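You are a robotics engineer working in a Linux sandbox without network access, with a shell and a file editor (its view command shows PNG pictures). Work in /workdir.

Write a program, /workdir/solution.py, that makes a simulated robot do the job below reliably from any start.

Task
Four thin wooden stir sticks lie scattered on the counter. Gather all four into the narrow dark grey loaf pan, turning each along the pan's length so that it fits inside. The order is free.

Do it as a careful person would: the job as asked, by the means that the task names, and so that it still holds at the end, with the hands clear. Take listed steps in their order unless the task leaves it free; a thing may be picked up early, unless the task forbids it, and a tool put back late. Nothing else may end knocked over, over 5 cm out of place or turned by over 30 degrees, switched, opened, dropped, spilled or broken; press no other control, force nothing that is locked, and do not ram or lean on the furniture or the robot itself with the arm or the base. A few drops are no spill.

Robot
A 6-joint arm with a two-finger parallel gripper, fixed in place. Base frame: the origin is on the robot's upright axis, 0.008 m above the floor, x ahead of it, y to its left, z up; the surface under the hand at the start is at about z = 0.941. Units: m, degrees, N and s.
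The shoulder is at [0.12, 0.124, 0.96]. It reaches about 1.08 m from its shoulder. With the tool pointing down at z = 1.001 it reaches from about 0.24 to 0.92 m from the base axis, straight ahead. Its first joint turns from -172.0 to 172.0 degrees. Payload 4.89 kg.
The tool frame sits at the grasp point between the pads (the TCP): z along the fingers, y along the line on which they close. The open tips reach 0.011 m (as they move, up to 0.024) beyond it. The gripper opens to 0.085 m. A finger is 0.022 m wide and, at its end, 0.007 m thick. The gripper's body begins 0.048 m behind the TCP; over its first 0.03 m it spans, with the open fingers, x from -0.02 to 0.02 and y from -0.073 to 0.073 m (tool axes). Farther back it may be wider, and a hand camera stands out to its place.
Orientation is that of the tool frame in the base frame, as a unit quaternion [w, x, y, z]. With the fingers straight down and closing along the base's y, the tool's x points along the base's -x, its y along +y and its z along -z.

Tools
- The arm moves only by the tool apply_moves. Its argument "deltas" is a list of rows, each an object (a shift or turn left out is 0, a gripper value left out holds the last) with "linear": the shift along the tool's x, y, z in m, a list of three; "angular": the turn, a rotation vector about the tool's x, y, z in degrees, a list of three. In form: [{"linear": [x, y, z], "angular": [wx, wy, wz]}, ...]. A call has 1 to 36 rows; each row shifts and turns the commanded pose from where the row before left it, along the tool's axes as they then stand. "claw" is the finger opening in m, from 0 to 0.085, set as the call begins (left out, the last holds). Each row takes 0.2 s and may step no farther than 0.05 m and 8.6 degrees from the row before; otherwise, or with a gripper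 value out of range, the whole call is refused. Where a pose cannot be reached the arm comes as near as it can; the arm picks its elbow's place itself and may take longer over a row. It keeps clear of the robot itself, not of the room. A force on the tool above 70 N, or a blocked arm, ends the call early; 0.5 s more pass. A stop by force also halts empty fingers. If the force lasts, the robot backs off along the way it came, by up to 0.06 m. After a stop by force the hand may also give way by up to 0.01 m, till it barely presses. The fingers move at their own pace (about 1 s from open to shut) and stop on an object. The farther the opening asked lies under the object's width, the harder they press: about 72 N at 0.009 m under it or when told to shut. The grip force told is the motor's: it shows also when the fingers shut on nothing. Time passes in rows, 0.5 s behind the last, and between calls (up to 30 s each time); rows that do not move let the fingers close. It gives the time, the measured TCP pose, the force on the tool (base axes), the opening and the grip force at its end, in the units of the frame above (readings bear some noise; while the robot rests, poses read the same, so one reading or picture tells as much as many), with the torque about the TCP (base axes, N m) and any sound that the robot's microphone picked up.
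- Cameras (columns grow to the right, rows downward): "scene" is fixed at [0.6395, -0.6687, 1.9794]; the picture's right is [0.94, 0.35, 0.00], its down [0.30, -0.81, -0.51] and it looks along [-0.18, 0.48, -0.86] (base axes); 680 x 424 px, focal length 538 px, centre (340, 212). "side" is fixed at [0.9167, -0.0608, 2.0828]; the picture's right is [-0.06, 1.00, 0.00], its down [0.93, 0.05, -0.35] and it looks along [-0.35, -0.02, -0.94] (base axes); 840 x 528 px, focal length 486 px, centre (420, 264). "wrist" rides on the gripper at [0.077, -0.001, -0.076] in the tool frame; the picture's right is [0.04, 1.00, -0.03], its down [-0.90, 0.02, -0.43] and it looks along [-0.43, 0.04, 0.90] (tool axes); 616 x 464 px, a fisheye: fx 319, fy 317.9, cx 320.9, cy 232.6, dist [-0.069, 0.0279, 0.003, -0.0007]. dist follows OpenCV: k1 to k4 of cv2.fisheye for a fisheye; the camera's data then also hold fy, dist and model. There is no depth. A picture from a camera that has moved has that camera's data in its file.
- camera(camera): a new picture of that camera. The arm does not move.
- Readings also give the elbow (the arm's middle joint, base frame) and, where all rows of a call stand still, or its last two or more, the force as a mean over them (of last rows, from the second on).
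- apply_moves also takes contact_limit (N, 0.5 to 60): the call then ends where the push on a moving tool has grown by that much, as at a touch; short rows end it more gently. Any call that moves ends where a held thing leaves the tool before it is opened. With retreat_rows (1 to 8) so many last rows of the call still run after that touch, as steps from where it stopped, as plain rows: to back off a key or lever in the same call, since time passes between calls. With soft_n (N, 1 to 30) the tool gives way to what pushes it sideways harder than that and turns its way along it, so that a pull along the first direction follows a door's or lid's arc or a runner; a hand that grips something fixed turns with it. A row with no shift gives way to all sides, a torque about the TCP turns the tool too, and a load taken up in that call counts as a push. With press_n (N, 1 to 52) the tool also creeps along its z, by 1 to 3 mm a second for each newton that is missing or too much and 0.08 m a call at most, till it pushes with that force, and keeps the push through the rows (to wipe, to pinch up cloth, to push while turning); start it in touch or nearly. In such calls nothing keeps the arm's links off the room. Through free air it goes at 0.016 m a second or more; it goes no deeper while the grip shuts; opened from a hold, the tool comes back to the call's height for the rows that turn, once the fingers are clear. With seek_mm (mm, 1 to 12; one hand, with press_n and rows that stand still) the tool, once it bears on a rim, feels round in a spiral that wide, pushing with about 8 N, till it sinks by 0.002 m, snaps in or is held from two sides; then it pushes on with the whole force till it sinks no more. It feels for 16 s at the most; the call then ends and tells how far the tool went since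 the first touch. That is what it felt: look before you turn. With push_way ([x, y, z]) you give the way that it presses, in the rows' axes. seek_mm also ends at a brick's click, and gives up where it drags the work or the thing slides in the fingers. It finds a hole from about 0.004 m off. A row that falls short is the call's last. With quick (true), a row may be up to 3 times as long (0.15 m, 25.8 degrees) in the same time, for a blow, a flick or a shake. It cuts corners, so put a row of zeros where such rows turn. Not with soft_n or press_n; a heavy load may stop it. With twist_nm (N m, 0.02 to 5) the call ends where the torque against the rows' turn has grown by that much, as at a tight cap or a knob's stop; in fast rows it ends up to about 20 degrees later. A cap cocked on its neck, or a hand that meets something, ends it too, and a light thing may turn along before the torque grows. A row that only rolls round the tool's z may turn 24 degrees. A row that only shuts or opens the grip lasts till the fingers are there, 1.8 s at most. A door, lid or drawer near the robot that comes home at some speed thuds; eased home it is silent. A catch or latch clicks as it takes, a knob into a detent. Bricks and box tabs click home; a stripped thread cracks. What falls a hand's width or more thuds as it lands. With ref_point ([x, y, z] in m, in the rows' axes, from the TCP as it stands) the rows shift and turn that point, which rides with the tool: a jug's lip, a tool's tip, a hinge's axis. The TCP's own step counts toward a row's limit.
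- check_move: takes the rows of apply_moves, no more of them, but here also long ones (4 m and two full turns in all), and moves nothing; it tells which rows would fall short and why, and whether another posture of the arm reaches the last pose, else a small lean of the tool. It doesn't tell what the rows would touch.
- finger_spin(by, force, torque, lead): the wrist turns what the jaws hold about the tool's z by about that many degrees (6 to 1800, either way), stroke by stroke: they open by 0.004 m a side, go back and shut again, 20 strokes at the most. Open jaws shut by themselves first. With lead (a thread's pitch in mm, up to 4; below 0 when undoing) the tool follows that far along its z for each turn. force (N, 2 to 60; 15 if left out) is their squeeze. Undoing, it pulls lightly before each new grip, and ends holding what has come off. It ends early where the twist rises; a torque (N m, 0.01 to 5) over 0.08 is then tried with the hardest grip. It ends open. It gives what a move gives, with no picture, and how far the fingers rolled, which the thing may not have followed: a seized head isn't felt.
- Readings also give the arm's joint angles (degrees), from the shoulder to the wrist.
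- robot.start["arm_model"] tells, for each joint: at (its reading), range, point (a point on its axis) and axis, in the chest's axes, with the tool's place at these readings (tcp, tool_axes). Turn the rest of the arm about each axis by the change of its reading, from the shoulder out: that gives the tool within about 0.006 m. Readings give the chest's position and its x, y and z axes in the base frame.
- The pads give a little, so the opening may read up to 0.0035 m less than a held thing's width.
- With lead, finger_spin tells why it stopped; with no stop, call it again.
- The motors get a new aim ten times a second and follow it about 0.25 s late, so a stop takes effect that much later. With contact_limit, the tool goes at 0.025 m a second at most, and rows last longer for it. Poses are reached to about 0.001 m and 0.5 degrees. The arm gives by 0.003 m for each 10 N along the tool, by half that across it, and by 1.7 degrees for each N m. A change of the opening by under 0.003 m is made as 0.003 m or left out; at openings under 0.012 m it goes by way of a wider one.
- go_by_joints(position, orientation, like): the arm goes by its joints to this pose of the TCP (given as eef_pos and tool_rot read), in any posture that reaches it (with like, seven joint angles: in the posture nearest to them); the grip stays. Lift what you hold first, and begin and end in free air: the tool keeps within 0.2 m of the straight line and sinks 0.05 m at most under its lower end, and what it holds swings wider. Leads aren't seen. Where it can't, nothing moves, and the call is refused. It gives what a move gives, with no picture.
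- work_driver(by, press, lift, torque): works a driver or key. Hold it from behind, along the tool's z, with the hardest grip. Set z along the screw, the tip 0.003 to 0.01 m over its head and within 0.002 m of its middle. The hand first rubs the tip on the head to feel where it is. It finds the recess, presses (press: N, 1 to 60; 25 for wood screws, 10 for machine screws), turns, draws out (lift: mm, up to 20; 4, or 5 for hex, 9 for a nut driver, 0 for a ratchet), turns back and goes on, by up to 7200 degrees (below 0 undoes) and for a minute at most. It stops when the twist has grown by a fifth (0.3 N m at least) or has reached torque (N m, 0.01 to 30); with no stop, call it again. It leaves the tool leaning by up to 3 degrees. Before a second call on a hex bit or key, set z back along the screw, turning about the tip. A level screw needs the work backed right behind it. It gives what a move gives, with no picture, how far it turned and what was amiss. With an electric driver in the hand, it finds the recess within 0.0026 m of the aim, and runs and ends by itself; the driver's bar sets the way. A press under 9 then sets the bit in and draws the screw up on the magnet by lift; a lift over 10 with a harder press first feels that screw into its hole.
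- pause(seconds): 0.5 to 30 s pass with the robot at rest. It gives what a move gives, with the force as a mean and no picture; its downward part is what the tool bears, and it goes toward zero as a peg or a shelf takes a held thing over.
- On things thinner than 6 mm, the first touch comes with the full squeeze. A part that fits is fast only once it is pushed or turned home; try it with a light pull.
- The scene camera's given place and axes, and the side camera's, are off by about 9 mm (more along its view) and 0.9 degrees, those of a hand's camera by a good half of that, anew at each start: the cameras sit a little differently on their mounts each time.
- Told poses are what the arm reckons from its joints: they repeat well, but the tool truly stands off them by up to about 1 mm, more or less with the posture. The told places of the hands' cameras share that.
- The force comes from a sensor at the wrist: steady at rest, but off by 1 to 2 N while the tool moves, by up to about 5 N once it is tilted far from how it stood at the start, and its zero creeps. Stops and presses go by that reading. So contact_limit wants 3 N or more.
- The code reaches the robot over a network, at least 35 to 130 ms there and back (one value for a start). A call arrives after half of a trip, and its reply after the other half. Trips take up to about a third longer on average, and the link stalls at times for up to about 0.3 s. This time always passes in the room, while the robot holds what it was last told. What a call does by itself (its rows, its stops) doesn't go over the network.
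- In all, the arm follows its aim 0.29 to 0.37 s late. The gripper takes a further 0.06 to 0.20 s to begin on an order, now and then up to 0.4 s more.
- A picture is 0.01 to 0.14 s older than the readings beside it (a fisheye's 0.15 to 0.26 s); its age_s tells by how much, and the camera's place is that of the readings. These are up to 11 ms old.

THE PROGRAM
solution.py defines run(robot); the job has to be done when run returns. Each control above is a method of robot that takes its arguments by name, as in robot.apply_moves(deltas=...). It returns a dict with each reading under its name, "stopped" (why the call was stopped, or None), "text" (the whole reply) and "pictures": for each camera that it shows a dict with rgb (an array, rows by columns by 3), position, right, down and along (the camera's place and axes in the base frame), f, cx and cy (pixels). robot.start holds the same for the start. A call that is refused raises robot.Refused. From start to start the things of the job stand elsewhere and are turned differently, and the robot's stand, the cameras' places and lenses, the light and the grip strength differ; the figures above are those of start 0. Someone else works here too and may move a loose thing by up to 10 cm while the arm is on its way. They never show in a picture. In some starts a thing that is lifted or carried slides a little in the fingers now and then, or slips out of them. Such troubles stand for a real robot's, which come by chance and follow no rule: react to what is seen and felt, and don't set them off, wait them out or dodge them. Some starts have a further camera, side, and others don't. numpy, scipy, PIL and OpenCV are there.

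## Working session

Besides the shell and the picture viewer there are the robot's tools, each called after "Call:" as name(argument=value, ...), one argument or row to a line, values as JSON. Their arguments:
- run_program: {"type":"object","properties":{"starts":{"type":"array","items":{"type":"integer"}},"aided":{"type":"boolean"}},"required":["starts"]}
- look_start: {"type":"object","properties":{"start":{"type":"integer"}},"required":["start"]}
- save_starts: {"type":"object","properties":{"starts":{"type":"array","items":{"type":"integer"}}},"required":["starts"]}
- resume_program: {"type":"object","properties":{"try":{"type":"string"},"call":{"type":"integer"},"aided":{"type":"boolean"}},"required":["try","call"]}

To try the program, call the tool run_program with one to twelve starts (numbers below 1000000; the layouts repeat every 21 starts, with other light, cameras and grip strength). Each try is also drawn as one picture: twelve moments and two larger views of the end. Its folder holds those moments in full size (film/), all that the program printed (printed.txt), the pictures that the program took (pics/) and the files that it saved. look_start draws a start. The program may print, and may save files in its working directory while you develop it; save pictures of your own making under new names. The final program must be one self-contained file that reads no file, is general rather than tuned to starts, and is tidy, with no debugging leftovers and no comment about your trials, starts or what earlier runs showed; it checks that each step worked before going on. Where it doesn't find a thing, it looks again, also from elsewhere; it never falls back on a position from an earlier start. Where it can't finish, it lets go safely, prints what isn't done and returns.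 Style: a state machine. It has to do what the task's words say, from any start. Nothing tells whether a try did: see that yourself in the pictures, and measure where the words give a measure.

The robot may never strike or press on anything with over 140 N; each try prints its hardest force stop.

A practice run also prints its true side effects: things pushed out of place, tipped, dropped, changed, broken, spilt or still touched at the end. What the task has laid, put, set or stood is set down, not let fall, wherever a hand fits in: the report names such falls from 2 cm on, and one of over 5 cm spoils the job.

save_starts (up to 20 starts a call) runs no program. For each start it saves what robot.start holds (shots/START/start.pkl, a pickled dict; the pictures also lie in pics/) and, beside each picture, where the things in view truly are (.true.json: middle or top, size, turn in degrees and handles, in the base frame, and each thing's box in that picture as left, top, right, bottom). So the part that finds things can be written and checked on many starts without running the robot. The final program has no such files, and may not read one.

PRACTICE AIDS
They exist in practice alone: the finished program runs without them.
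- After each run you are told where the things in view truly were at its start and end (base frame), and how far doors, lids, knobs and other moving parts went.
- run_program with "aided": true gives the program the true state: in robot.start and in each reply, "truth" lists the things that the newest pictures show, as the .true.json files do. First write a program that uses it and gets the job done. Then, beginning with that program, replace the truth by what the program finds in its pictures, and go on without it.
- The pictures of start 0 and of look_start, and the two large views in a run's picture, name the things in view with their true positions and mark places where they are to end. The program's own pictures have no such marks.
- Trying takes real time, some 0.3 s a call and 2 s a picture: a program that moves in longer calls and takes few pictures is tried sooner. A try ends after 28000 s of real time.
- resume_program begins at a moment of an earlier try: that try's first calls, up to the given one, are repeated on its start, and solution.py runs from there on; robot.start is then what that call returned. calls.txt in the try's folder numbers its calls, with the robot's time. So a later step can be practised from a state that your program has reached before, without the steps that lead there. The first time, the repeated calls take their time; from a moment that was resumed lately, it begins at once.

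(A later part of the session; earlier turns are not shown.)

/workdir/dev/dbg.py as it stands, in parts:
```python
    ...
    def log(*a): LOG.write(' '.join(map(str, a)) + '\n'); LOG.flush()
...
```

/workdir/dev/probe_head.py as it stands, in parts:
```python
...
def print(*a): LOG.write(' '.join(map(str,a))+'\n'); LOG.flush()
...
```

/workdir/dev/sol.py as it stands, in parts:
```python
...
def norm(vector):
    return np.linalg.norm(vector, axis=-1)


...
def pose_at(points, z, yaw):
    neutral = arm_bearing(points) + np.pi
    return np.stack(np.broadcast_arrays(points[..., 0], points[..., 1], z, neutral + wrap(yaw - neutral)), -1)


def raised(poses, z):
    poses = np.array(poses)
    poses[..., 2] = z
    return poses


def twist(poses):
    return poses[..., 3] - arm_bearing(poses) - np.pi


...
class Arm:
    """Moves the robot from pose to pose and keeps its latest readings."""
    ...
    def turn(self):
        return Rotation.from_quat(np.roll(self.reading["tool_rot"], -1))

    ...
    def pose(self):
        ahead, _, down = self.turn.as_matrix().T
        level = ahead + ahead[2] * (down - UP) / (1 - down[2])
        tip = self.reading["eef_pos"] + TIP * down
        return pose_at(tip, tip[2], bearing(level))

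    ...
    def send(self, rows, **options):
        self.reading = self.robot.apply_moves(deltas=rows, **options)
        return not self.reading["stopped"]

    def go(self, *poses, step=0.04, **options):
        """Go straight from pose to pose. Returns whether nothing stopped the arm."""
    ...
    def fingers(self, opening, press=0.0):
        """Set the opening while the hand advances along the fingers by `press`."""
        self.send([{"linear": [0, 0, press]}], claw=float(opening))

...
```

View /workdir/runs/010_start12/film.png

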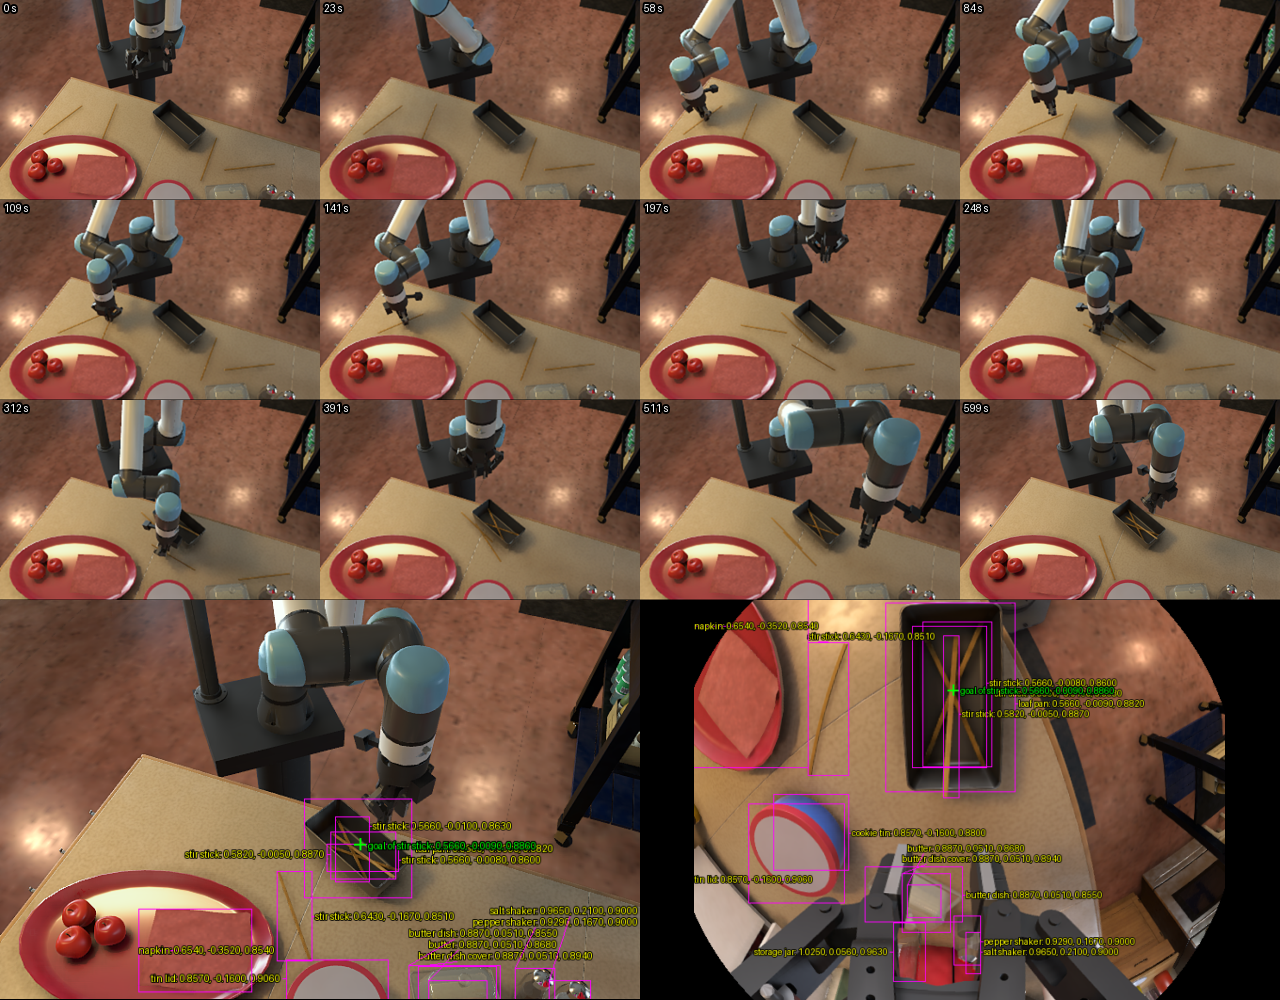

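```bash
cd /workdir; cat > dev/lg.py <<'E'
import sys,re,glob
f=sorted(glob.glob('/workdir/runs/*_start%s/log.txt'%sys.argv[1]))[-1]; a,b=map(float,sys.argv[2:4]); t=0; prev=''
only=sys.argv[4].upper().split(',') if len(sys.argv)>4 else None
for l in open(f):
    m=re.match(r'   t([\d.]+)',l)
    if m: t=float(m[1])
    if l[:1].isupper(): prev=l.strip()
    if a<=t<=b and (not only or prev in only):
        l=re.sub(r' +',' ',l).replace('{} ','').replace('[]','').replace("'",'').replace('contact_limit','cl'); l=re.sub(r' j7 \S+','',l)
        l=re.sub(r'ose now lies.*tool got','STOP',l); l=re.sub(r'(\.\d{4})\d+',r'\1',l)
        if l.startswith(' ->'): l=(re.sub(r'-> cpu.*? wait','-> wait',l) if prev in('CHOOSE','APPROACH','AIM','INSPECT') else l if prev in('SURVEY','FEEL_COUNTER','SEARCH_PAN') else '')
        print(prev+' ' if l[:1].isupper() else l,end='')
E
python dev/lg.py 12 60 260 grip,slide,carry; python dev/lg.py 12 60 84; python dev/lg.py 2 0 300 grip,carry
```

```text
GRIP  t76.8 n1 {claw: 0.0095} [ 0.3627 -0.4353 0.8499 2.0649] F [0.8, -0.5, 2.8] w 0.0101 0.7 
 t78.2 n1 {claw: 0.0045} [ 0.3622 -0.4352 0.8498 2.0649] F [-0.4, -0.4, 3.0] w 0.0059 28.9 
SLIDE  t79.6 n3 [ 0.3621 -0.4353 0.8517 2.0649] F [0.4, -0.2, 0.0] w 0.0059 29.2 
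 t81.0 n3 [ 0.3621 -0.4355 0.8526 2.0649] F [0.4, 0.0, 0.0] w 0.0059 28.9 
CARRY  t84.4 n24 [ 0.442 -0.3143 0.9333 1.5284] F [0.3, -0.5, 0.5] w 0.0038 0.0 ng left the tool; the commanded pose is now the measured one [heard: thud]
GRIP  t107.8 n1 {claw: 0.0095} [ 0.4329 -0.26 0.8498 2.5759] F [0.9, 0.8, 3.0] w 0.0101 0.7 
 t109.4 n1 {claw: 0.0045} [ 0.4329 -0.2599 0.8497 2.5759] F [1.0, -0.4, 2.9] w 0.0059 28.3 
SLIDE  t110.8 n3 [ 0.4331 -0.2601 0.8517 2.5759] F [0.7, 0.0, 0.0] w 0.0059 28.8 
 t113.0 n7 [ 0.3931 -0.2598 0.8524 2.5759] F [0.8, 0.0, 0.1] w 0.0059 28.9 
CARRY  t117.4 n21 [ 0.5682 -0.0859 0.933 3.7528] F [-0.5, -0.2, -0.5] w 0.0038 0.0 ng left the tool; the commanded pose is now the measured one [heard: thud]
GRIP  t142.4 n1 {claw: 0.0095} [ 0.4069 -0.3597 0.8498 1.7393] F [-1.6, -0.1, 2.8] w 0.0101 0.6 
 t143.8 n1 {claw: 0.0045} [ 0.4068 -0.3596 0.8497 1.7393] F [-0.2, -0.2, 2.5] w 0.0059 28.7 
SLIDE  t145.2 n3 [ 0.4068 -0.3596 0.8519 1.7393] F [-0.2, -0.3, -0.7] w 0.0059 29.0 
 t146.6 n3 [ 0.4069 -0.36 0.8526 1.7393] F [-0.2, -0.3, -0.4] w 0.0059 28.7 
CARRY  t150.8 n22 [ 0.5375 -0.1484 0.9328 0.7967] F [0.0, -0.9, 0.1] w 0.0038 0.2 ng left the tool; the commanded pose is now the measured one 
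GRIP  t176.9 n1 {claw: 0.0095} [0.7222 0.0634 0.8495 2.3728] F [-0.7, -0.9, 3.5] w 0.0101 0.1 
 t178.3 n1 {claw: 0.0045} [0.7224 0.064 0.8494 2.3728] F [0.0, -1.0, 3.0] w 0.0059 28.9 
SLIDE  t179.7 n3 [0.7227 0.064 0.8515 2.3728] F [0.7, -0.2, 0.0] w 0.0059 28.7 
 t181.1 n3 [0.7223 0.0638 0.8526 2.3728] F [0.1, -0.1, -0.1] w 0.0059 28.7 
CARRY  t187.1 n26 [ 0.6142 -0.023 0.9322 0.6682] F [0.3, -0.7, -0.4] w 0.0038 0.1 ng left the tool; the commanded pose is now the measured one [heard: thud]
GRIP  t215.2 n1 {claw: 0.0095} [ 0.4999 -0.2093 0.8497 1.04 ] F [-0.6, 0.4, 2.7] w 0.0101 0.7 
 t216.8 n1 {claw: 0.0045} [ 0.4999 -0.2094 0.8496 1.04 ] F [0.2, -0.5, 2.3] w 0.0059 28.8 
SLIDE  t218.2 n3 [ 0.5001 -0.2096 0.8519 1.04 ] F [0.1, -0.4, -0.3] w 0.0059 29.3 
 t219.5 n3 [ 0.5001 -0.2096 0.8518 1.04 ] F [0.1, -0.3, -0.3] w 0.0059 28.2 
CARRY  t222.8 n17 [ 0.5968 -0.1274 0.9337 0.6707] F [0.5, -0.4, -0.4] w 0.0049 0.1 ng left the tool; the commanded pose is now the measured one 
GRIP  t249.4 n1 {claw: 0.0095} [ 0.5307 -0.1549 0.8496 3.9212] F [0.0, -0.7, 2.8] w 0.0101 0.4 
 t250.6 n1 {claw: 0.0045} [ 0.5306 -0.1548 0.8495 3.9212] F [-0.1, -0.5, 2.5] w 0.0059 28.6 
SLIDE  t252.0 n3 [ 0.5306 -0.1548 0.8518 3.9212] F [0.3, -0.6, 0.1] w 0.0059 29.0 
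 t253.4 n3 [ 0.5306 -0.1548 0.8518 3.9212] F [0.5, -0.4, 0.0] w 0.0059 28.4 
CARRY  t258.0 n14 [ 0.5564 -0.0185 0.9336 3.806 ] F [-0.1, -0.5, 0.0] w 0.0059 28.2 
 t65.6 n4 {claw: 0.03} [ 0.3607 -0.4356 1.0096 2.0649] F [0.1, -0.8, -0.1] w 0.0301 0.1 
 pic 11
 -> wait 3 placed 0 stick [ 0.3669 -0.4441 0.8517] [ True True] grasp [ 0.3623 -0.4356 0.8497 2.0685] reach 0.0879 cost 0.00 wood 0 0
DESCEND  t67.9 n7 {claw: 0.02} [ 0.3623 -0.435 0.9329 2.0649] F [0.7, -0.4, -0.1] w 0.0199 0.1 
 t72.3 n18 {cl: 5} [ 0.3624 -0.4351 0.8559 2.0738] F [0.7, -0.1, 0.4] w 0.0199 0.1 
 t75.0 n15 {cl: 4} [ 0.3625 -0.4354 0.8497 2.0649] F [0.1, -0.8, 0.8] w 0.0199 0.2 STOP 
 pic 12
GRIP  t76.8 n1 {claw: 0.0095} [ 0.3627 -0.4353 0.8499 2.0649] F [0.8, -0.5, 2.8] w 0.0101 0.7 
 t78.2 n1 {claw: 0.0045} [ 0.3622 -0.4352 0.8498 2.0649] F [-0.4, -0.4, 3.0] w 0.0059 28.9 
SLIDE  t79.6 n3 [ 0.3621 -0.4353 0.8517 2.0649] F [0.4, -0.2, 0.0] w 0.0059 29.2 
 t81.0 n3 [ 0.3621 -0.4355 0.8526 2.0649] F [0.4, 0.0, 0.0] w 0.0059 28.9 
CARRY GRIP  t73.8 n1 {claw: 0.0091} [ 0.2753 -0.4418 0.8558 1.8746] F [-1.3, -0.3, 2.2] w 0.0084 0.4 
 t74.9 n1 {claw: 0.0041} [ 0.2758 -0.4412 0.8557 1.8746] F [-0.2, 0.1, 2.5] w 0.0055 31.2 
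CARRY  t83.7 n21 [ 0.4384 -0.1343 0.9377 0.981 ] F [-0.2, 0.2, -1.4] w 0.0055 31.1 
GRIP  t111.9 n1 {claw: 0.0091} [ 0.7316 -0.0148 0.856 1.8702] F [-0.8, 1.0, 1.7] w 0.0101 0.1 
 t113.2 n1 {claw: 0.0041} [ 0.7315 -0.0147 0.8559 1.869 ] F [-0.3, 1.2, 1.1] w 0.0055 30.6 
CARRY  t123.1 n23 [ 0.4388 -0.135 0.9385 0.4953] F [0.2, -0.1, -1.2] w 0.0055 30.9 
GRIP  t151.3 n1 {claw: 0.0091} [0.8056 0.1027 0.856 1.7194] F [-1.4, 1.2, 2.1] w 0.0101 0.5 
 t152.7 n1 {claw: 0.0041} [0.8057 0.1027 0.8559 1.7209] F [-0.3, 0.7, 2.1] w 0.0055 30.7 
CARRY  t162.1 n23 [ 0.437 -0.1352 0.9375 0.9917] F [0.4, 1.7, -0.2] w 0.0055 31.2 
GRIP  t189.9 n1 {claw: 0.0091} [ 0.4205 -0.2898 0.856 2.6322] F [-1.2, -1.0, 2.2] w 0.0097 0.1 
 t191.3 n1 {claw: 0.0041} [ 0.4207 -0.2895 0.8559 2.6322] F [-1.1, 0.1, 2.5] w 0.0055 31.5 
CARRY  t200.7 n17 [ 0.4308 -0.1401 0.9381 3.6408] F [-0.1, 0.6, -1.1] w 0.0055 31.3 
```

```bash
cd /workdir; cat dev/slips.py; for f in runs/006_* runs/009_*; do echo $f carries $(grep -c '^close' $f/log.txt) left $(grep -c 'left the tool' $f/log.txt) lost $(grep -c LOST $f/log.txt); done; grep -h -B3 'left the tool' runs/006_*/log.txt runs/009_*/log.txt | grep -v cam | cut -c1-110; ls runs runs/010_start12; sed -n 20,50p runs/010_start12/calls.txt | cut -c1-200
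```

```text
import sys,re
for f in sys.argv[1:]:
    o=f.split('start')[1]+': '
    for l in open(f+'/log.txt'):
        w=l.split()
        if w[0] in('close','lift','carry','above','lower'):
            n=[float(x) for x in re.findall(r'-?\d+\.?\d*',l)]
            if w[0]=='close': o+=' | g%.0f'%n[8]; t0=n[0]; zz=n[3]; p0=n[1:3]
            elif 'held' in l: o+=' LEFT(%s +%.1fs h%.0f%s)'%(w[0],n[0]-t0,(n[3]-zz)*1000,' thud' if 'thud' in l else '')
            elif n[8]<.8: o+=' none(%s w%.1f)'%(w[0],n[7]*1000)
            elif w[0]=='lower': o+=' ok h%.0f g%.0f'%((n[3]-zz)*1000,n[8])
        if 'stopped' in l and 'held' not in l and 'force on' not in l: o+=' ['+w[0]+l[l.index('stopped'):][:60]+']'
    print(o)
runs/006_start0 carries 6 left 3 lost 2
runs/006_start12 carries 5 left 1 lost 2
runs/006_start13 carries 8 left 1 lost 5
runs/006_start17 carries 5 left 0 lost 1
runs/009_start1 carries 5 left 1 lost 1
runs/009_start10 carries 6 left 0 lost 1
runs/009_start14 carries 4 left 0 lost 0
runs/009_start16 carries 6 left 0 lost 2
runs/009_start19 carries 8 left 0 lost 3
runs/009_start2 carries 4 left 0 lost 0
runs/009_start3 carries 6 left 2 lost 3
runs/009_start4 carries 4 left 0 lost 0
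runs/009_start5 carries 7 left 0 lost 2
runs/009_start6 carries 4 left 0 lost 0
runs/009_start8 carries 7 left 0 lost 1
runs/009_start9 carries 8 left 0 lost 2
close 83.5 [0.4269, -0.2347, 0.9651] [-0.4, -0.6, 2.7] 0.006 13.3 [-50.5, -4.8, 0.0, 121.5, 116.8, 90.0, -0.6]
lift 85.7 [0.4272, -0.2344, 1.0035] [0.5, -0.3, 0.0] 0.006 13.4 [-50.5, -7.2, 0.0, 117.5, 110.3, 90.0, -0.6] [
carry 87.3 [0.4271, -0.2343, 1.1527] [-0.1, -0.4, -0.6] 0.004 0.1 [-50.5, -10.6, 0.0, 98.1, 87.7, 90.0, -0.6] 
--
pre 139.0 [0.7957, 0.0774, 0.9654] [0.5, 0.2, 2.8] 0.01 0.0 [-4.5, 35.7, 0.0, 68.6, 104.2, 89.8, 53.5] []
close 140.4 [0.7956, 0.0773, 0.9653] [0.1, -0.6, 2.9] 0.006 13.5 [-4.5, 35.7, 0.0, 68.7, 104.3, 89.9, 53.5] []
lift 141.7 [0.7953, 0.0763, 0.9953] [-0.2, -0.6, -0.3] 0.004 0.1 [-4.6, 34.7, 0.0, 65.9, 100.4, 89.8, 53.4] ['
--
above 168.7 [0.5682, -0.0276, 1.0548] [0.3, -0.5, -0.3] 0.006 12.6 [-18.3, 1.3, 0.0, 101.6, 102.7, 90.1, -61.0
lower 171.9 [0.5683, -0.0275, 1.0028] [0.2, -0.6, -0.1] 0.004 0.1 [-18.5, 3.2, 0.0, 107.6, 111.0, 89.8, -61.1]
--
close 114.3 [0.7291, 0.0576, 0.8729] [0.3, -0.3, 2.6] 0.0059 28.5 [-6.6, 31.9, 0.0, 89.8, 121.6, 90.0, 37.6] [
lift 116.6 [0.7291, 0.0564, 0.9125] [0.4, -0.2, -0.9] 0.0059 28.7 [-6.7, 29.3, 0.0, 87.4, 116.7, 90.0, 37.5] [
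carry 122.1 [0.5685, -0.0084, 1.0553] [0.0, -0.3, 0.6] 0.0038 0.1 [-16.0, 1.2, 0.0, 101.7, 102.9, 90.5, -27.0]
--
above 87.5 [0.7381, -0.0502, 1.0554] [0.6, -0.3, 0.3] 0.0061 22.5 [-15.7, 24.8, 0.0, 72.3, 96.9, 89.8, -22.5] 
lower 92.8 [0.7383, -0.0502, 0.9758] [0.5, 0.2, 1.8] 0.0042 0.1 [-15.5, 27.2, 0.0, 80.6, 107.7, 90.3, -22.3] [
--
close 146.8 [0.7666, 0.1827, 0.8562] [-0.3, -0.5, 2.7] 0.0061 13.7 [3.9, 40.0, 0.0, 78.7, 118.8, 90.0, 90.4] [
lift 148.9 [0.767, 0.1821, 0.8951] [0.2, -0.7, -0.9] 0.0061 13.6 [3.9, 37.6, 0.0, 76.5, 114.3, 90.0, 90.3] []
carry 151.7 [0.7508, 0.1694, 1.176] [-0.1, 0.1, 0.2] 0.004 0.1 [2.9, 31.0, 0.0, 45.2, 76.0, 90.0, 84.5] ['hear
--
low 116.8 [0.5156, -0.0767, 1.0015] [-0.1, 0.4, -0.1] 0.02 0.0 [-26.4, -3.1, 0.0, 114.2, 110.9, 90.0, -5.6] []
touch 118.5 [0.5153, -0.0768, 0.9991] [-0.4, 0.7, 0.4] 0.02 0.0 [-26.4, -3.3, 0.0, 114.8, 111.9, 90.1, -5.5] [
pre 121.2 [0.5151, -0.0774, 1.0007] [0.4, 0.9, 2.2] 0.0068 3.2 [-25.5, -3.2, 0.0, 114.5, 111.9, 91.8, -4.6] ['
--
touch 137.0 [0.5151, -0.0777, 0.9987] [-0.6, 0.4, 1.2] 0.0196 0.1 [-26.5, -3.2, 0.0, 114.7, 111.7, 90.0, 40.2]
pre 138.6 [0.5153, -0.0784, 1.0009] [-1.2, -0.8, 6.1] 0.0081 8.6 [-26.1, -2.7, 0.0, 113.7, 110.4, 91.0, 41.0] 
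close 140.3 [0.5142, -0.0785, 1.0018] [0.4, -0.2, 7.0] 0.006 14.3 [-26.0, -2.6, 0.0, 113.3, 109.6, 91.3, 41.1]
runs:
003_start12
004_start12
004_start3
004_start6
005_start16
005_start3
005_start6
006_start0
006_start12
006_start13
006_start17
007_start12
008_start12
009_start1
009_start10
009_start14
009_start16
009_start19
009_start2
009_start3
009_start4
009_start5
009_start6
009_start8
009_start9
010_start12
010_start2

runs/010_start12:
calls.txt
data.pkl
film
film.png
log.txt
pics
printed.txt
solution.py
20 28.8 s camera
21 31.3 s apply_moves
22 31.4 s camera
23 34.0 s apply_moves
24 34.1 s camera
25 45.6 s apply_moves
26 47.9 s apply_moves
27 51.4 s apply_moves
28 57.5 s apply_moves
29 59.5 s apply_moves
30 65.6 s apply_moves
31 65.7 s camera
32 67.9 s apply_moves
33 72.3 s apply_moves
34 75.0 s apply_moves
35 75.1 s camera
36 76.8 s apply_moves
37 78.2 s apply_moves
38 79.6 s apply_moves
39 81.0 s apply_moves
40 84.4 s apply_moves
41 87.8 s apply_moves
42 89.9 s apply_moves
43 90.0 s camera
44 92.0 s apply_moves
45 92.0 s camera
46 94.0 s apply_moves
47 94.1 s camera
48 96.9 s apply_moves
49 97.0 s camera
50 99.2 s apply_moves
```

```bash
cd /workdir/dev; cat > x_grip.py <<'E'

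def run(robot):
    arm=Arm(robot); LOG=open('log.txt','w')
    def log(*a): LOG.write(' '.join(map(str,a))+'\n'); LOG.flush()
    T=robot.camera(camera='scene')['truth']; z=[t for t in T if t['name']=='loaf pan'][0]['foot_top_z'][0]
    def near(T,p): return min((t for t in T if t['name']=='stir stick'),key=lambda t:norm(np.array(t['centre'])-p[:3]))
    home=np.array(min((t for t in T if t['name']=='stir stick'),key=lambda t:t['centre'][1])['centre'])
    for k,(under,moving) in enumerate([(.0015,0),(.0015,1),(.0008,1),(.004,1)]*2):
        t=near(robot.camera(camera='scene' if k==0 else 'wrist')['truth'],home); w=.031*max(t['size'])
        P=pose_at(np.array(t['centre']),z,np.radians(t['yaw']+np.array([90,270]))); p=P[abs(twist(P)).argmin()]
        arm.go(raised(arm.pose,max(arm.pose[2],z+.05)),raised(p,z+.05 if k else z+.25),raised(p,z+.006),step=.025,claw=.02)
        arm.go(raised(p,z-.006),step=.001,contact_limit=4); arm.fingers(w+.0035,press=.001); arm.fingers(w-under); g=arm.reading['grasp_force']; t0=arm.reading['time']; o=[]
        c=pose_at(home,z+.083,p[3]); arm.go(raised(p,z+.083),c,step=.03)
        for i in range(10):
            r=arm.reading
            try: d=(np.array(near(r['truth'],arm.pose)['centre'])-arm.pose[:3])@arm.turn.as_matrix()*1e3; o.append('%.0f,%.1f'%(d[0],d[2]))
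            except Exception: pass
            if not arm.holding: break
            arm.go(c+moving*(-1)**i*np.array([.03,0,0,.4]),step=.03) if moving else arm.send([{'linear':[0,0,0]}]*8)
        print(under,'moving' if moving else 'still','g',g,'held' if arm.holding else 'LOST','%.1fs'%(arm.reading['time']-t0),*o)
        if arm.holding: arm.go(c,raised(c,z+.002),step=.015); arm.fingers(.02)
        arm.go(raised(arm.pose,z+.12),claw=.03)
E
cat sol.py x_grip.py > ../solution.py
```

```text
(no output)
```

Call:
run_program(
  starts=[12,2],
  aided=true,
)

```text
start 12: the program ran to its end; ended at 245 s after 119 calls; force stops 0; side effects: none; picture: runs/011_start12/film.png
truly, at the start (base frame, m): stir stick middle [0.812, 0.185, 0.851], turned -12.0 degrees; loaf pan middle [0.568, -0.009, 0.882], turned 113.0 degrees; stir stick middle [0.441, -0.266, 0.851], turned 58.0 degrees; stir stick middle [0.365, -0.443, 0.851], turned 29.0 degrees; stir stick middle [0.729, 0.057, 0.851], turned 46.0 degrees; tin lid middle [0.857, -0.16, 0.906], turned -36.0 degrees; napkin middle [0.654, -0.352, 0.854], its own corners [[0.549, -0.411, 0.854], [0.686, -0.465, 0.854], [0.754, -0.295, 0.859], [0.619, -0.242, 0.859]], 100% lying open
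truly, at the end (base frame, m): stir stick middle [0.812, 0.185, 0.851], turned -12.0 degrees; loaf pan middle [0.568, -0.009, 0.882], turned 113.0 degrees; stir stick middle [0.441, -0.266, 0.851], turned 58.0 degrees; stir stick middle [0.357, -0.432, 0.851], turned -146.0 degrees; stir stick middle [0.729, 0.057, 0.851], turned 46.0 degrees; tomato middle [0.526, -0.546, 0.875], turned -38.0 degrees; tomato middle [0.579, -0.495, 0.877], turned -40.0 degrees; tomato middle [0.581, -0.559, 0.877], turned -40.0 degrees; serving platter middle [0.616, -0.434, 0.865], turned -26.0 degrees; napkin middle [0.654, -0.352, 0.854], its own corners [[0.549, -0.411, 0.854], [0.686, -0.465, 0.854], [0.754, -0.295, 0.859], [0.619, -0.242, 0.859]], 100% lying open
0.0015 still g 28.3 held 25.8s -0,-1.2 -0,-1.2 -0,-1.2 -0,-1.2 -0,-1.2 -0,-1.2 -0,-1.2 -0,-1.2 -0,-1.2 -0,-1.2
0.0015 moving g 28.7 LOST 5.7s 0,-0.6 1,-0.4 -9,81.7
0.0008 moving g 0.6 LOST 2.0s 1,-1.1
0.004 moving g 28.7 held 27.2s 1,-1.2 1,-1.6 1,-1.2 1,-1.2 0,-1.2 0,-1.4 0,-0.8 1,-0.8 0,-0.9 1,-1.1
0.0015 still g 29.1 held 25.8s 1,-1.8 1,-0.8 1,-0.8 1,-0.8 1,-0.8 1,-0.8 1,-0.8 1,-0.8 1,-0.8 1,-0.8
0.0015 moving g 28.8 held 27.3s 1,-1.1 1,-1.8 1,-1.6 1,-0.7 1,-1.1 1,-1.4 1,-1.4 1,-1.7 1,-0.9 1,-1.1
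0.0008 moving g 2.8 held 27.3s 1,-1.9 1,-1.2 1,-1.5 1,-1.6 1,-0.9 1,-2.1 1,-1.7 1,-1.2 0,-1.4 1,-1.2
0.004 moving g 17.7 LOST 1.5s 14,81.3

start 2: the program ran to its end; ended at 327 s after 154 calls; force stops 2, the hardest at 70 N; side effects: none; picture: runs/011_start2/film.png
truly, at the start (base frame, m): stir stick middle [0.806, 0.094, 0.857], turned 8.0 degrees; loaf pan middle [0.432, -0.139, 0.888], turned -48.0 degrees; stir stick middle [0.419, -0.289, 0.857], turned 61.0 degrees; stir stick middle [0.277, -0.449, 0.857], turned 17.0 degrees; stir stick middle [0.734, -0.022, 0.857], turned 17.0 degrees
truly, at the end (base frame, m): stir stick middle [0.806, 0.094, 0.857], turned 8.0 degrees; loaf pan middle [0.432, -0.139, 0.888], turned -48.0 degrees; stir stick middle [0.419, -0.289, 0.857], turned 61.0 degrees; stir stick middle [0.277, -0.449, 0.857], turned 16.0 degrees; stir stick middle [0.734, -0.022, 0.857], turned 17.0 degrees; tomato middle [0.417, -0.584, 0.88], turned -47.0 degrees; tomato middle [0.479, -0.542, 0.882], turned -49.0 degrees; tomato middle [0.47, -0.605, 0.882], turned -49.0 degrees; serving platter middle [0.524, -0.487, 0.871], turned -35.0 degrees; measuring cup middle [0.206, -0.579, 0.727], turned -139.0 degrees; napkin middle [0.574, -0.413, 0.86], its own corners [[0.462, -0.455, 0.859], [0.588, -0.53, 0.859], [0.681, -0.373, 0.865], [0.557, -0.299, 0.863]], 100% lying open; measuring cup middle [0.133, -0.495, 0.717], turned -139.0 degrees
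0.0015 still g 31.1 held 25.2s -1,-0.8 -2,-0.9 -2,-0.9 -2,-0.9 -2,-0.9 -1,-0.9 -1,-0.9 -1,-0.9 -2,-0.9 -2,-0.9
0.0015 moving g 31.0 held 26.6s -0,-1.0 1,-1.1 0,-0.8 0,-1.0 0,-0.9 1,-0.8 1,-0.9 0,-1.1 1,-1.1 0,-1.0
0.0008 moving g 31.0 held 26.7s 0,-0.9 -0,-1.3 0,-0.3 -0,-0.5 0,-0.8 0,-0.8 -0,-0.3 -0,-0.7 0,-1.0 0,-0.6
0.004 moving g 30.9 held 26.7s 1,-0.5 -0,-0.3 0,-0.5 0,-0.9 -0,-1.1 -0,-0.8 0,-0.8 -0,-0.6 -1,-1.1 -0,-0.9
0.0015 still g 30.9 held 25.2s -0,-1.1 -0,-1.1 -0,-1.1 -0,-1.1 -0,-1.1 -0,-1.1 -0,-1.1 -0,-1.1 -0,-1.1 -0,-1.1
0.0015 moving g 31.2 held 26.8s -0,-1.1 -0,-0.8 -0,-0.6 -0,-0.3 -0,-0.6 -0,-1.0 -0,-1.1 -0,-0.7 -0,-1.0 0,-0.8
0.0008 moving g 31.1 held 26.7s 1,-1.2 0,-0.4 0,-0.3 1,-0.4 0,-0.7 1,-0.6 1,-0.8 1,-1.2 0,-1.2 0,-1.2
0.004 moving g 30.9 held 26.7s 0,-0.4 0,-0.7 0,-0.5 0,-0.5 1,-1.2 -0,-0.8 0,-1.3 0,-1.2 -0,-0.2 -1,-1.2
```

```bash
cd /workdir/dev
grep -v 'apply_moves$\|camera$' ../runs/011_start2/calls.txt | head; cat > x_deep.py <<'E'

def run(robot):
    arm=Arm(robot); LOG=open('log.txt','w'); send=arm.send
    def send2(rows,**o):
        ok=send(rows,**o); r=arm.reading; LOG.write('%.1f n%d %s %s %s %s %s %s\n'%(r['time'],len(rows),o,arm.pose.round(4),r['ft_force'],r['gripper_width'],r['grasp_force'],r['stopped'])); LOG.flush(); return ok
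    arm.send=send2
    T=robot.camera(camera='scene')['truth']; pan=[t for t in T if t['name']=='loaf pan'][0]; z,rim=pan['foot_top_z']
    def near(T,p): return min((t for t in T if t['name']=='stir stick'),key=lambda t:norm(np.array(t['centre'])-p[:3]))
    def best(c,h,yaw): P=pose_at(np.array(c),h,np.radians(yaw+np.array([0,180]))); return P[abs(twist(P)).argmin()]
    def rel():
        t=near(arm.reading['truth'],arm.pose); d=(np.array(t['centre'])-arm.pose[:3])@arm.turn.as_matrix()*1e3; return '%.0f,%.0f,%d'%(d[0],d[2],t['tilt']-90)
    home=np.array(min((t for t in T if t['name']=='stir stick'),key=lambda t:t['centre'][1])['centre']); last=home
    for k in range(14):
        t=near(robot.camera(camera='scene' if k==0 else 'wrist')['truth'],last); w=.031*max(t['size']); deep=t['centre'][2]>rim-.005
        if not deep and norm((np.array(t['centre'])-pan['centre'])[:2])<.14: t=near(robot.camera(camera='scene')['truth'],home)
        p=best(t['centre'],z,t['yaw']+90); H=rim+.02
        arm.go(raised(p,z+.14 if k else z+.25),raised(p,rim-.012 if deep else z+.008),step=.025,claw=.02)
        if not deep: arm.go(raised(p,z-.006),step=.001,contact_limit=4); arm.fingers(w+.0035,press=.001)
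        arm.fingers(w-.0015); o=[arm.reading['grasp_force'],rel()]; q=best(pan['centre'],H,pan['yaw'])
        if deep: arm.go(raised(p,H),raised(p+(np.r_[home,p[3]-.7]-p)*.8,H),step=.03); o.append(rel())
        if arm.holding: arm.go(raised(arm.pose,H),q,step=.03); robot.camera(camera='wrist'); o.append(rel())
        if arm.holding: arm.go(raised(q,rim-(.011 if deep else -.001)),step=.005,contact_limit=4); o.append(rel())
        print('deep' if deep else 'tip','held' if arm.holding else 'LOST',*o); last=arm.pose
        arm.fingers(.02); arm.go(raised(arm.pose,z+.16),claw=.03)
E
cat sol.py x_deep.py > ../solution.py
```

```text
(no output)
```

Call:
run_program(
  starts=[12],
  aided=true,
)

```text
start 12: the program ran to its end; ended at 253 s after 128 calls; force stops 0; side effects: none; picture: runs/012_start12/film.png
truly, at the start (base frame, m): stir stick middle [0.812, 0.185, 0.851], turned -12.0 degrees; loaf pan middle [0.568, -0.009, 0.882], turned 113.0 degrees; stir stick middle [0.441, -0.266, 0.851], turned 58.0 degrees; stir stick middle [0.365, -0.443, 0.851], turned 29.0 degrees; stir stick middle [0.729, 0.057, 0.851], turned 46.0 degrees; tin lid middle [0.857, -0.16, 0.906], turned -36.0 degrees; napkin middle [0.654, -0.352, 0.854], its own corners [[0.549, -0.411, 0.854], [0.686, -0.465, 0.854], [0.754, -0.295, 0.859], [0.619, -0.242, 0.859]], 100% lying open
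truly, at the end (base frame, m): stir stick middle [0.812, 0.185, 0.851], turned -12.0 degrees; loaf pan middle [0.568, -0.009, 0.882], turned 113.0 degrees; stir stick middle [0.441, -0.266, 0.851], turned 58.0 degrees; stir stick middle [0.568, -0.009, 0.916], turned 23.0 degrees; stir stick middle [0.729, 0.057, 0.851], turned 46.0 degrees; tin lid middle [0.857, -0.16, 0.906], turned -36.0 degrees; butter dish cover middle [0.887, 0.051, 0.894], turned -15.0 degrees; butter middle [0.887, 0.051, 0.868], turned -15.0 degrees; cookie tin middle [0.857, -0.16, 0.88], turned -36.0 degrees; butter dish middle [0.887, 0.051, 0.855], turned -15.0 degrees; napkin middle [0.654, -0.352, 0.854], its own corners [[0.549, -0.411, 0.854], [0.686, -0.465, 0.854], [0.754, -0.295, 0.859], [0.619, -0.242, 0.859]], 100% lying open; pepper shaker middle [0.929, 0.167, 0.9], turned -40.0 degrees
tip held 28.3 0,-1,0 0,-2,0 -1,-2,0
deep held 28.4 0,-13,0 0,-13,0 0,-13,1 0,-13,0
deep held 27.9 -1,-13,0 -1,-14,-1 -1,-13,0 -1,-13,0
deep held 28.4 -1,-13,0 -1,-13,0 -1,-13,0 -0,-12,0
deep held 27.9 -0,-13,0 -0,-12,0 -0,-12,0 0,-12,0
deep held 28.0 -0,-13,0 -0,-13,0 -0,-12,0 -0,-13,0
deep held 28.1 1,-13,0 0,-13,0 0,-13,1 1,-13,0
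deep held 28.2 0,-13,0 -0,-13,0 0,-13,0 0,-13,0
deep held 28.3 -1,-13,0 -0,-13,0 -1,-13,0 -1,-12,0
deep held 27.6 0,-13,0 0,-14,0 0,-14,0 1,-14,0
deep held 28.1 -0,-13,0 -0,-13,0 -0,-13,0 -1,-13,0
deep held 27.8 1,-12,0 1,-13,0 1,-13,0 1,-14,0
deep held 27.8 0,-13,0 -0,-12,0 0,-12,0 -1,-12,0
deep held 27.9 1,-13,0 1,-13,-1 0,-12,0 0,-13,0
```

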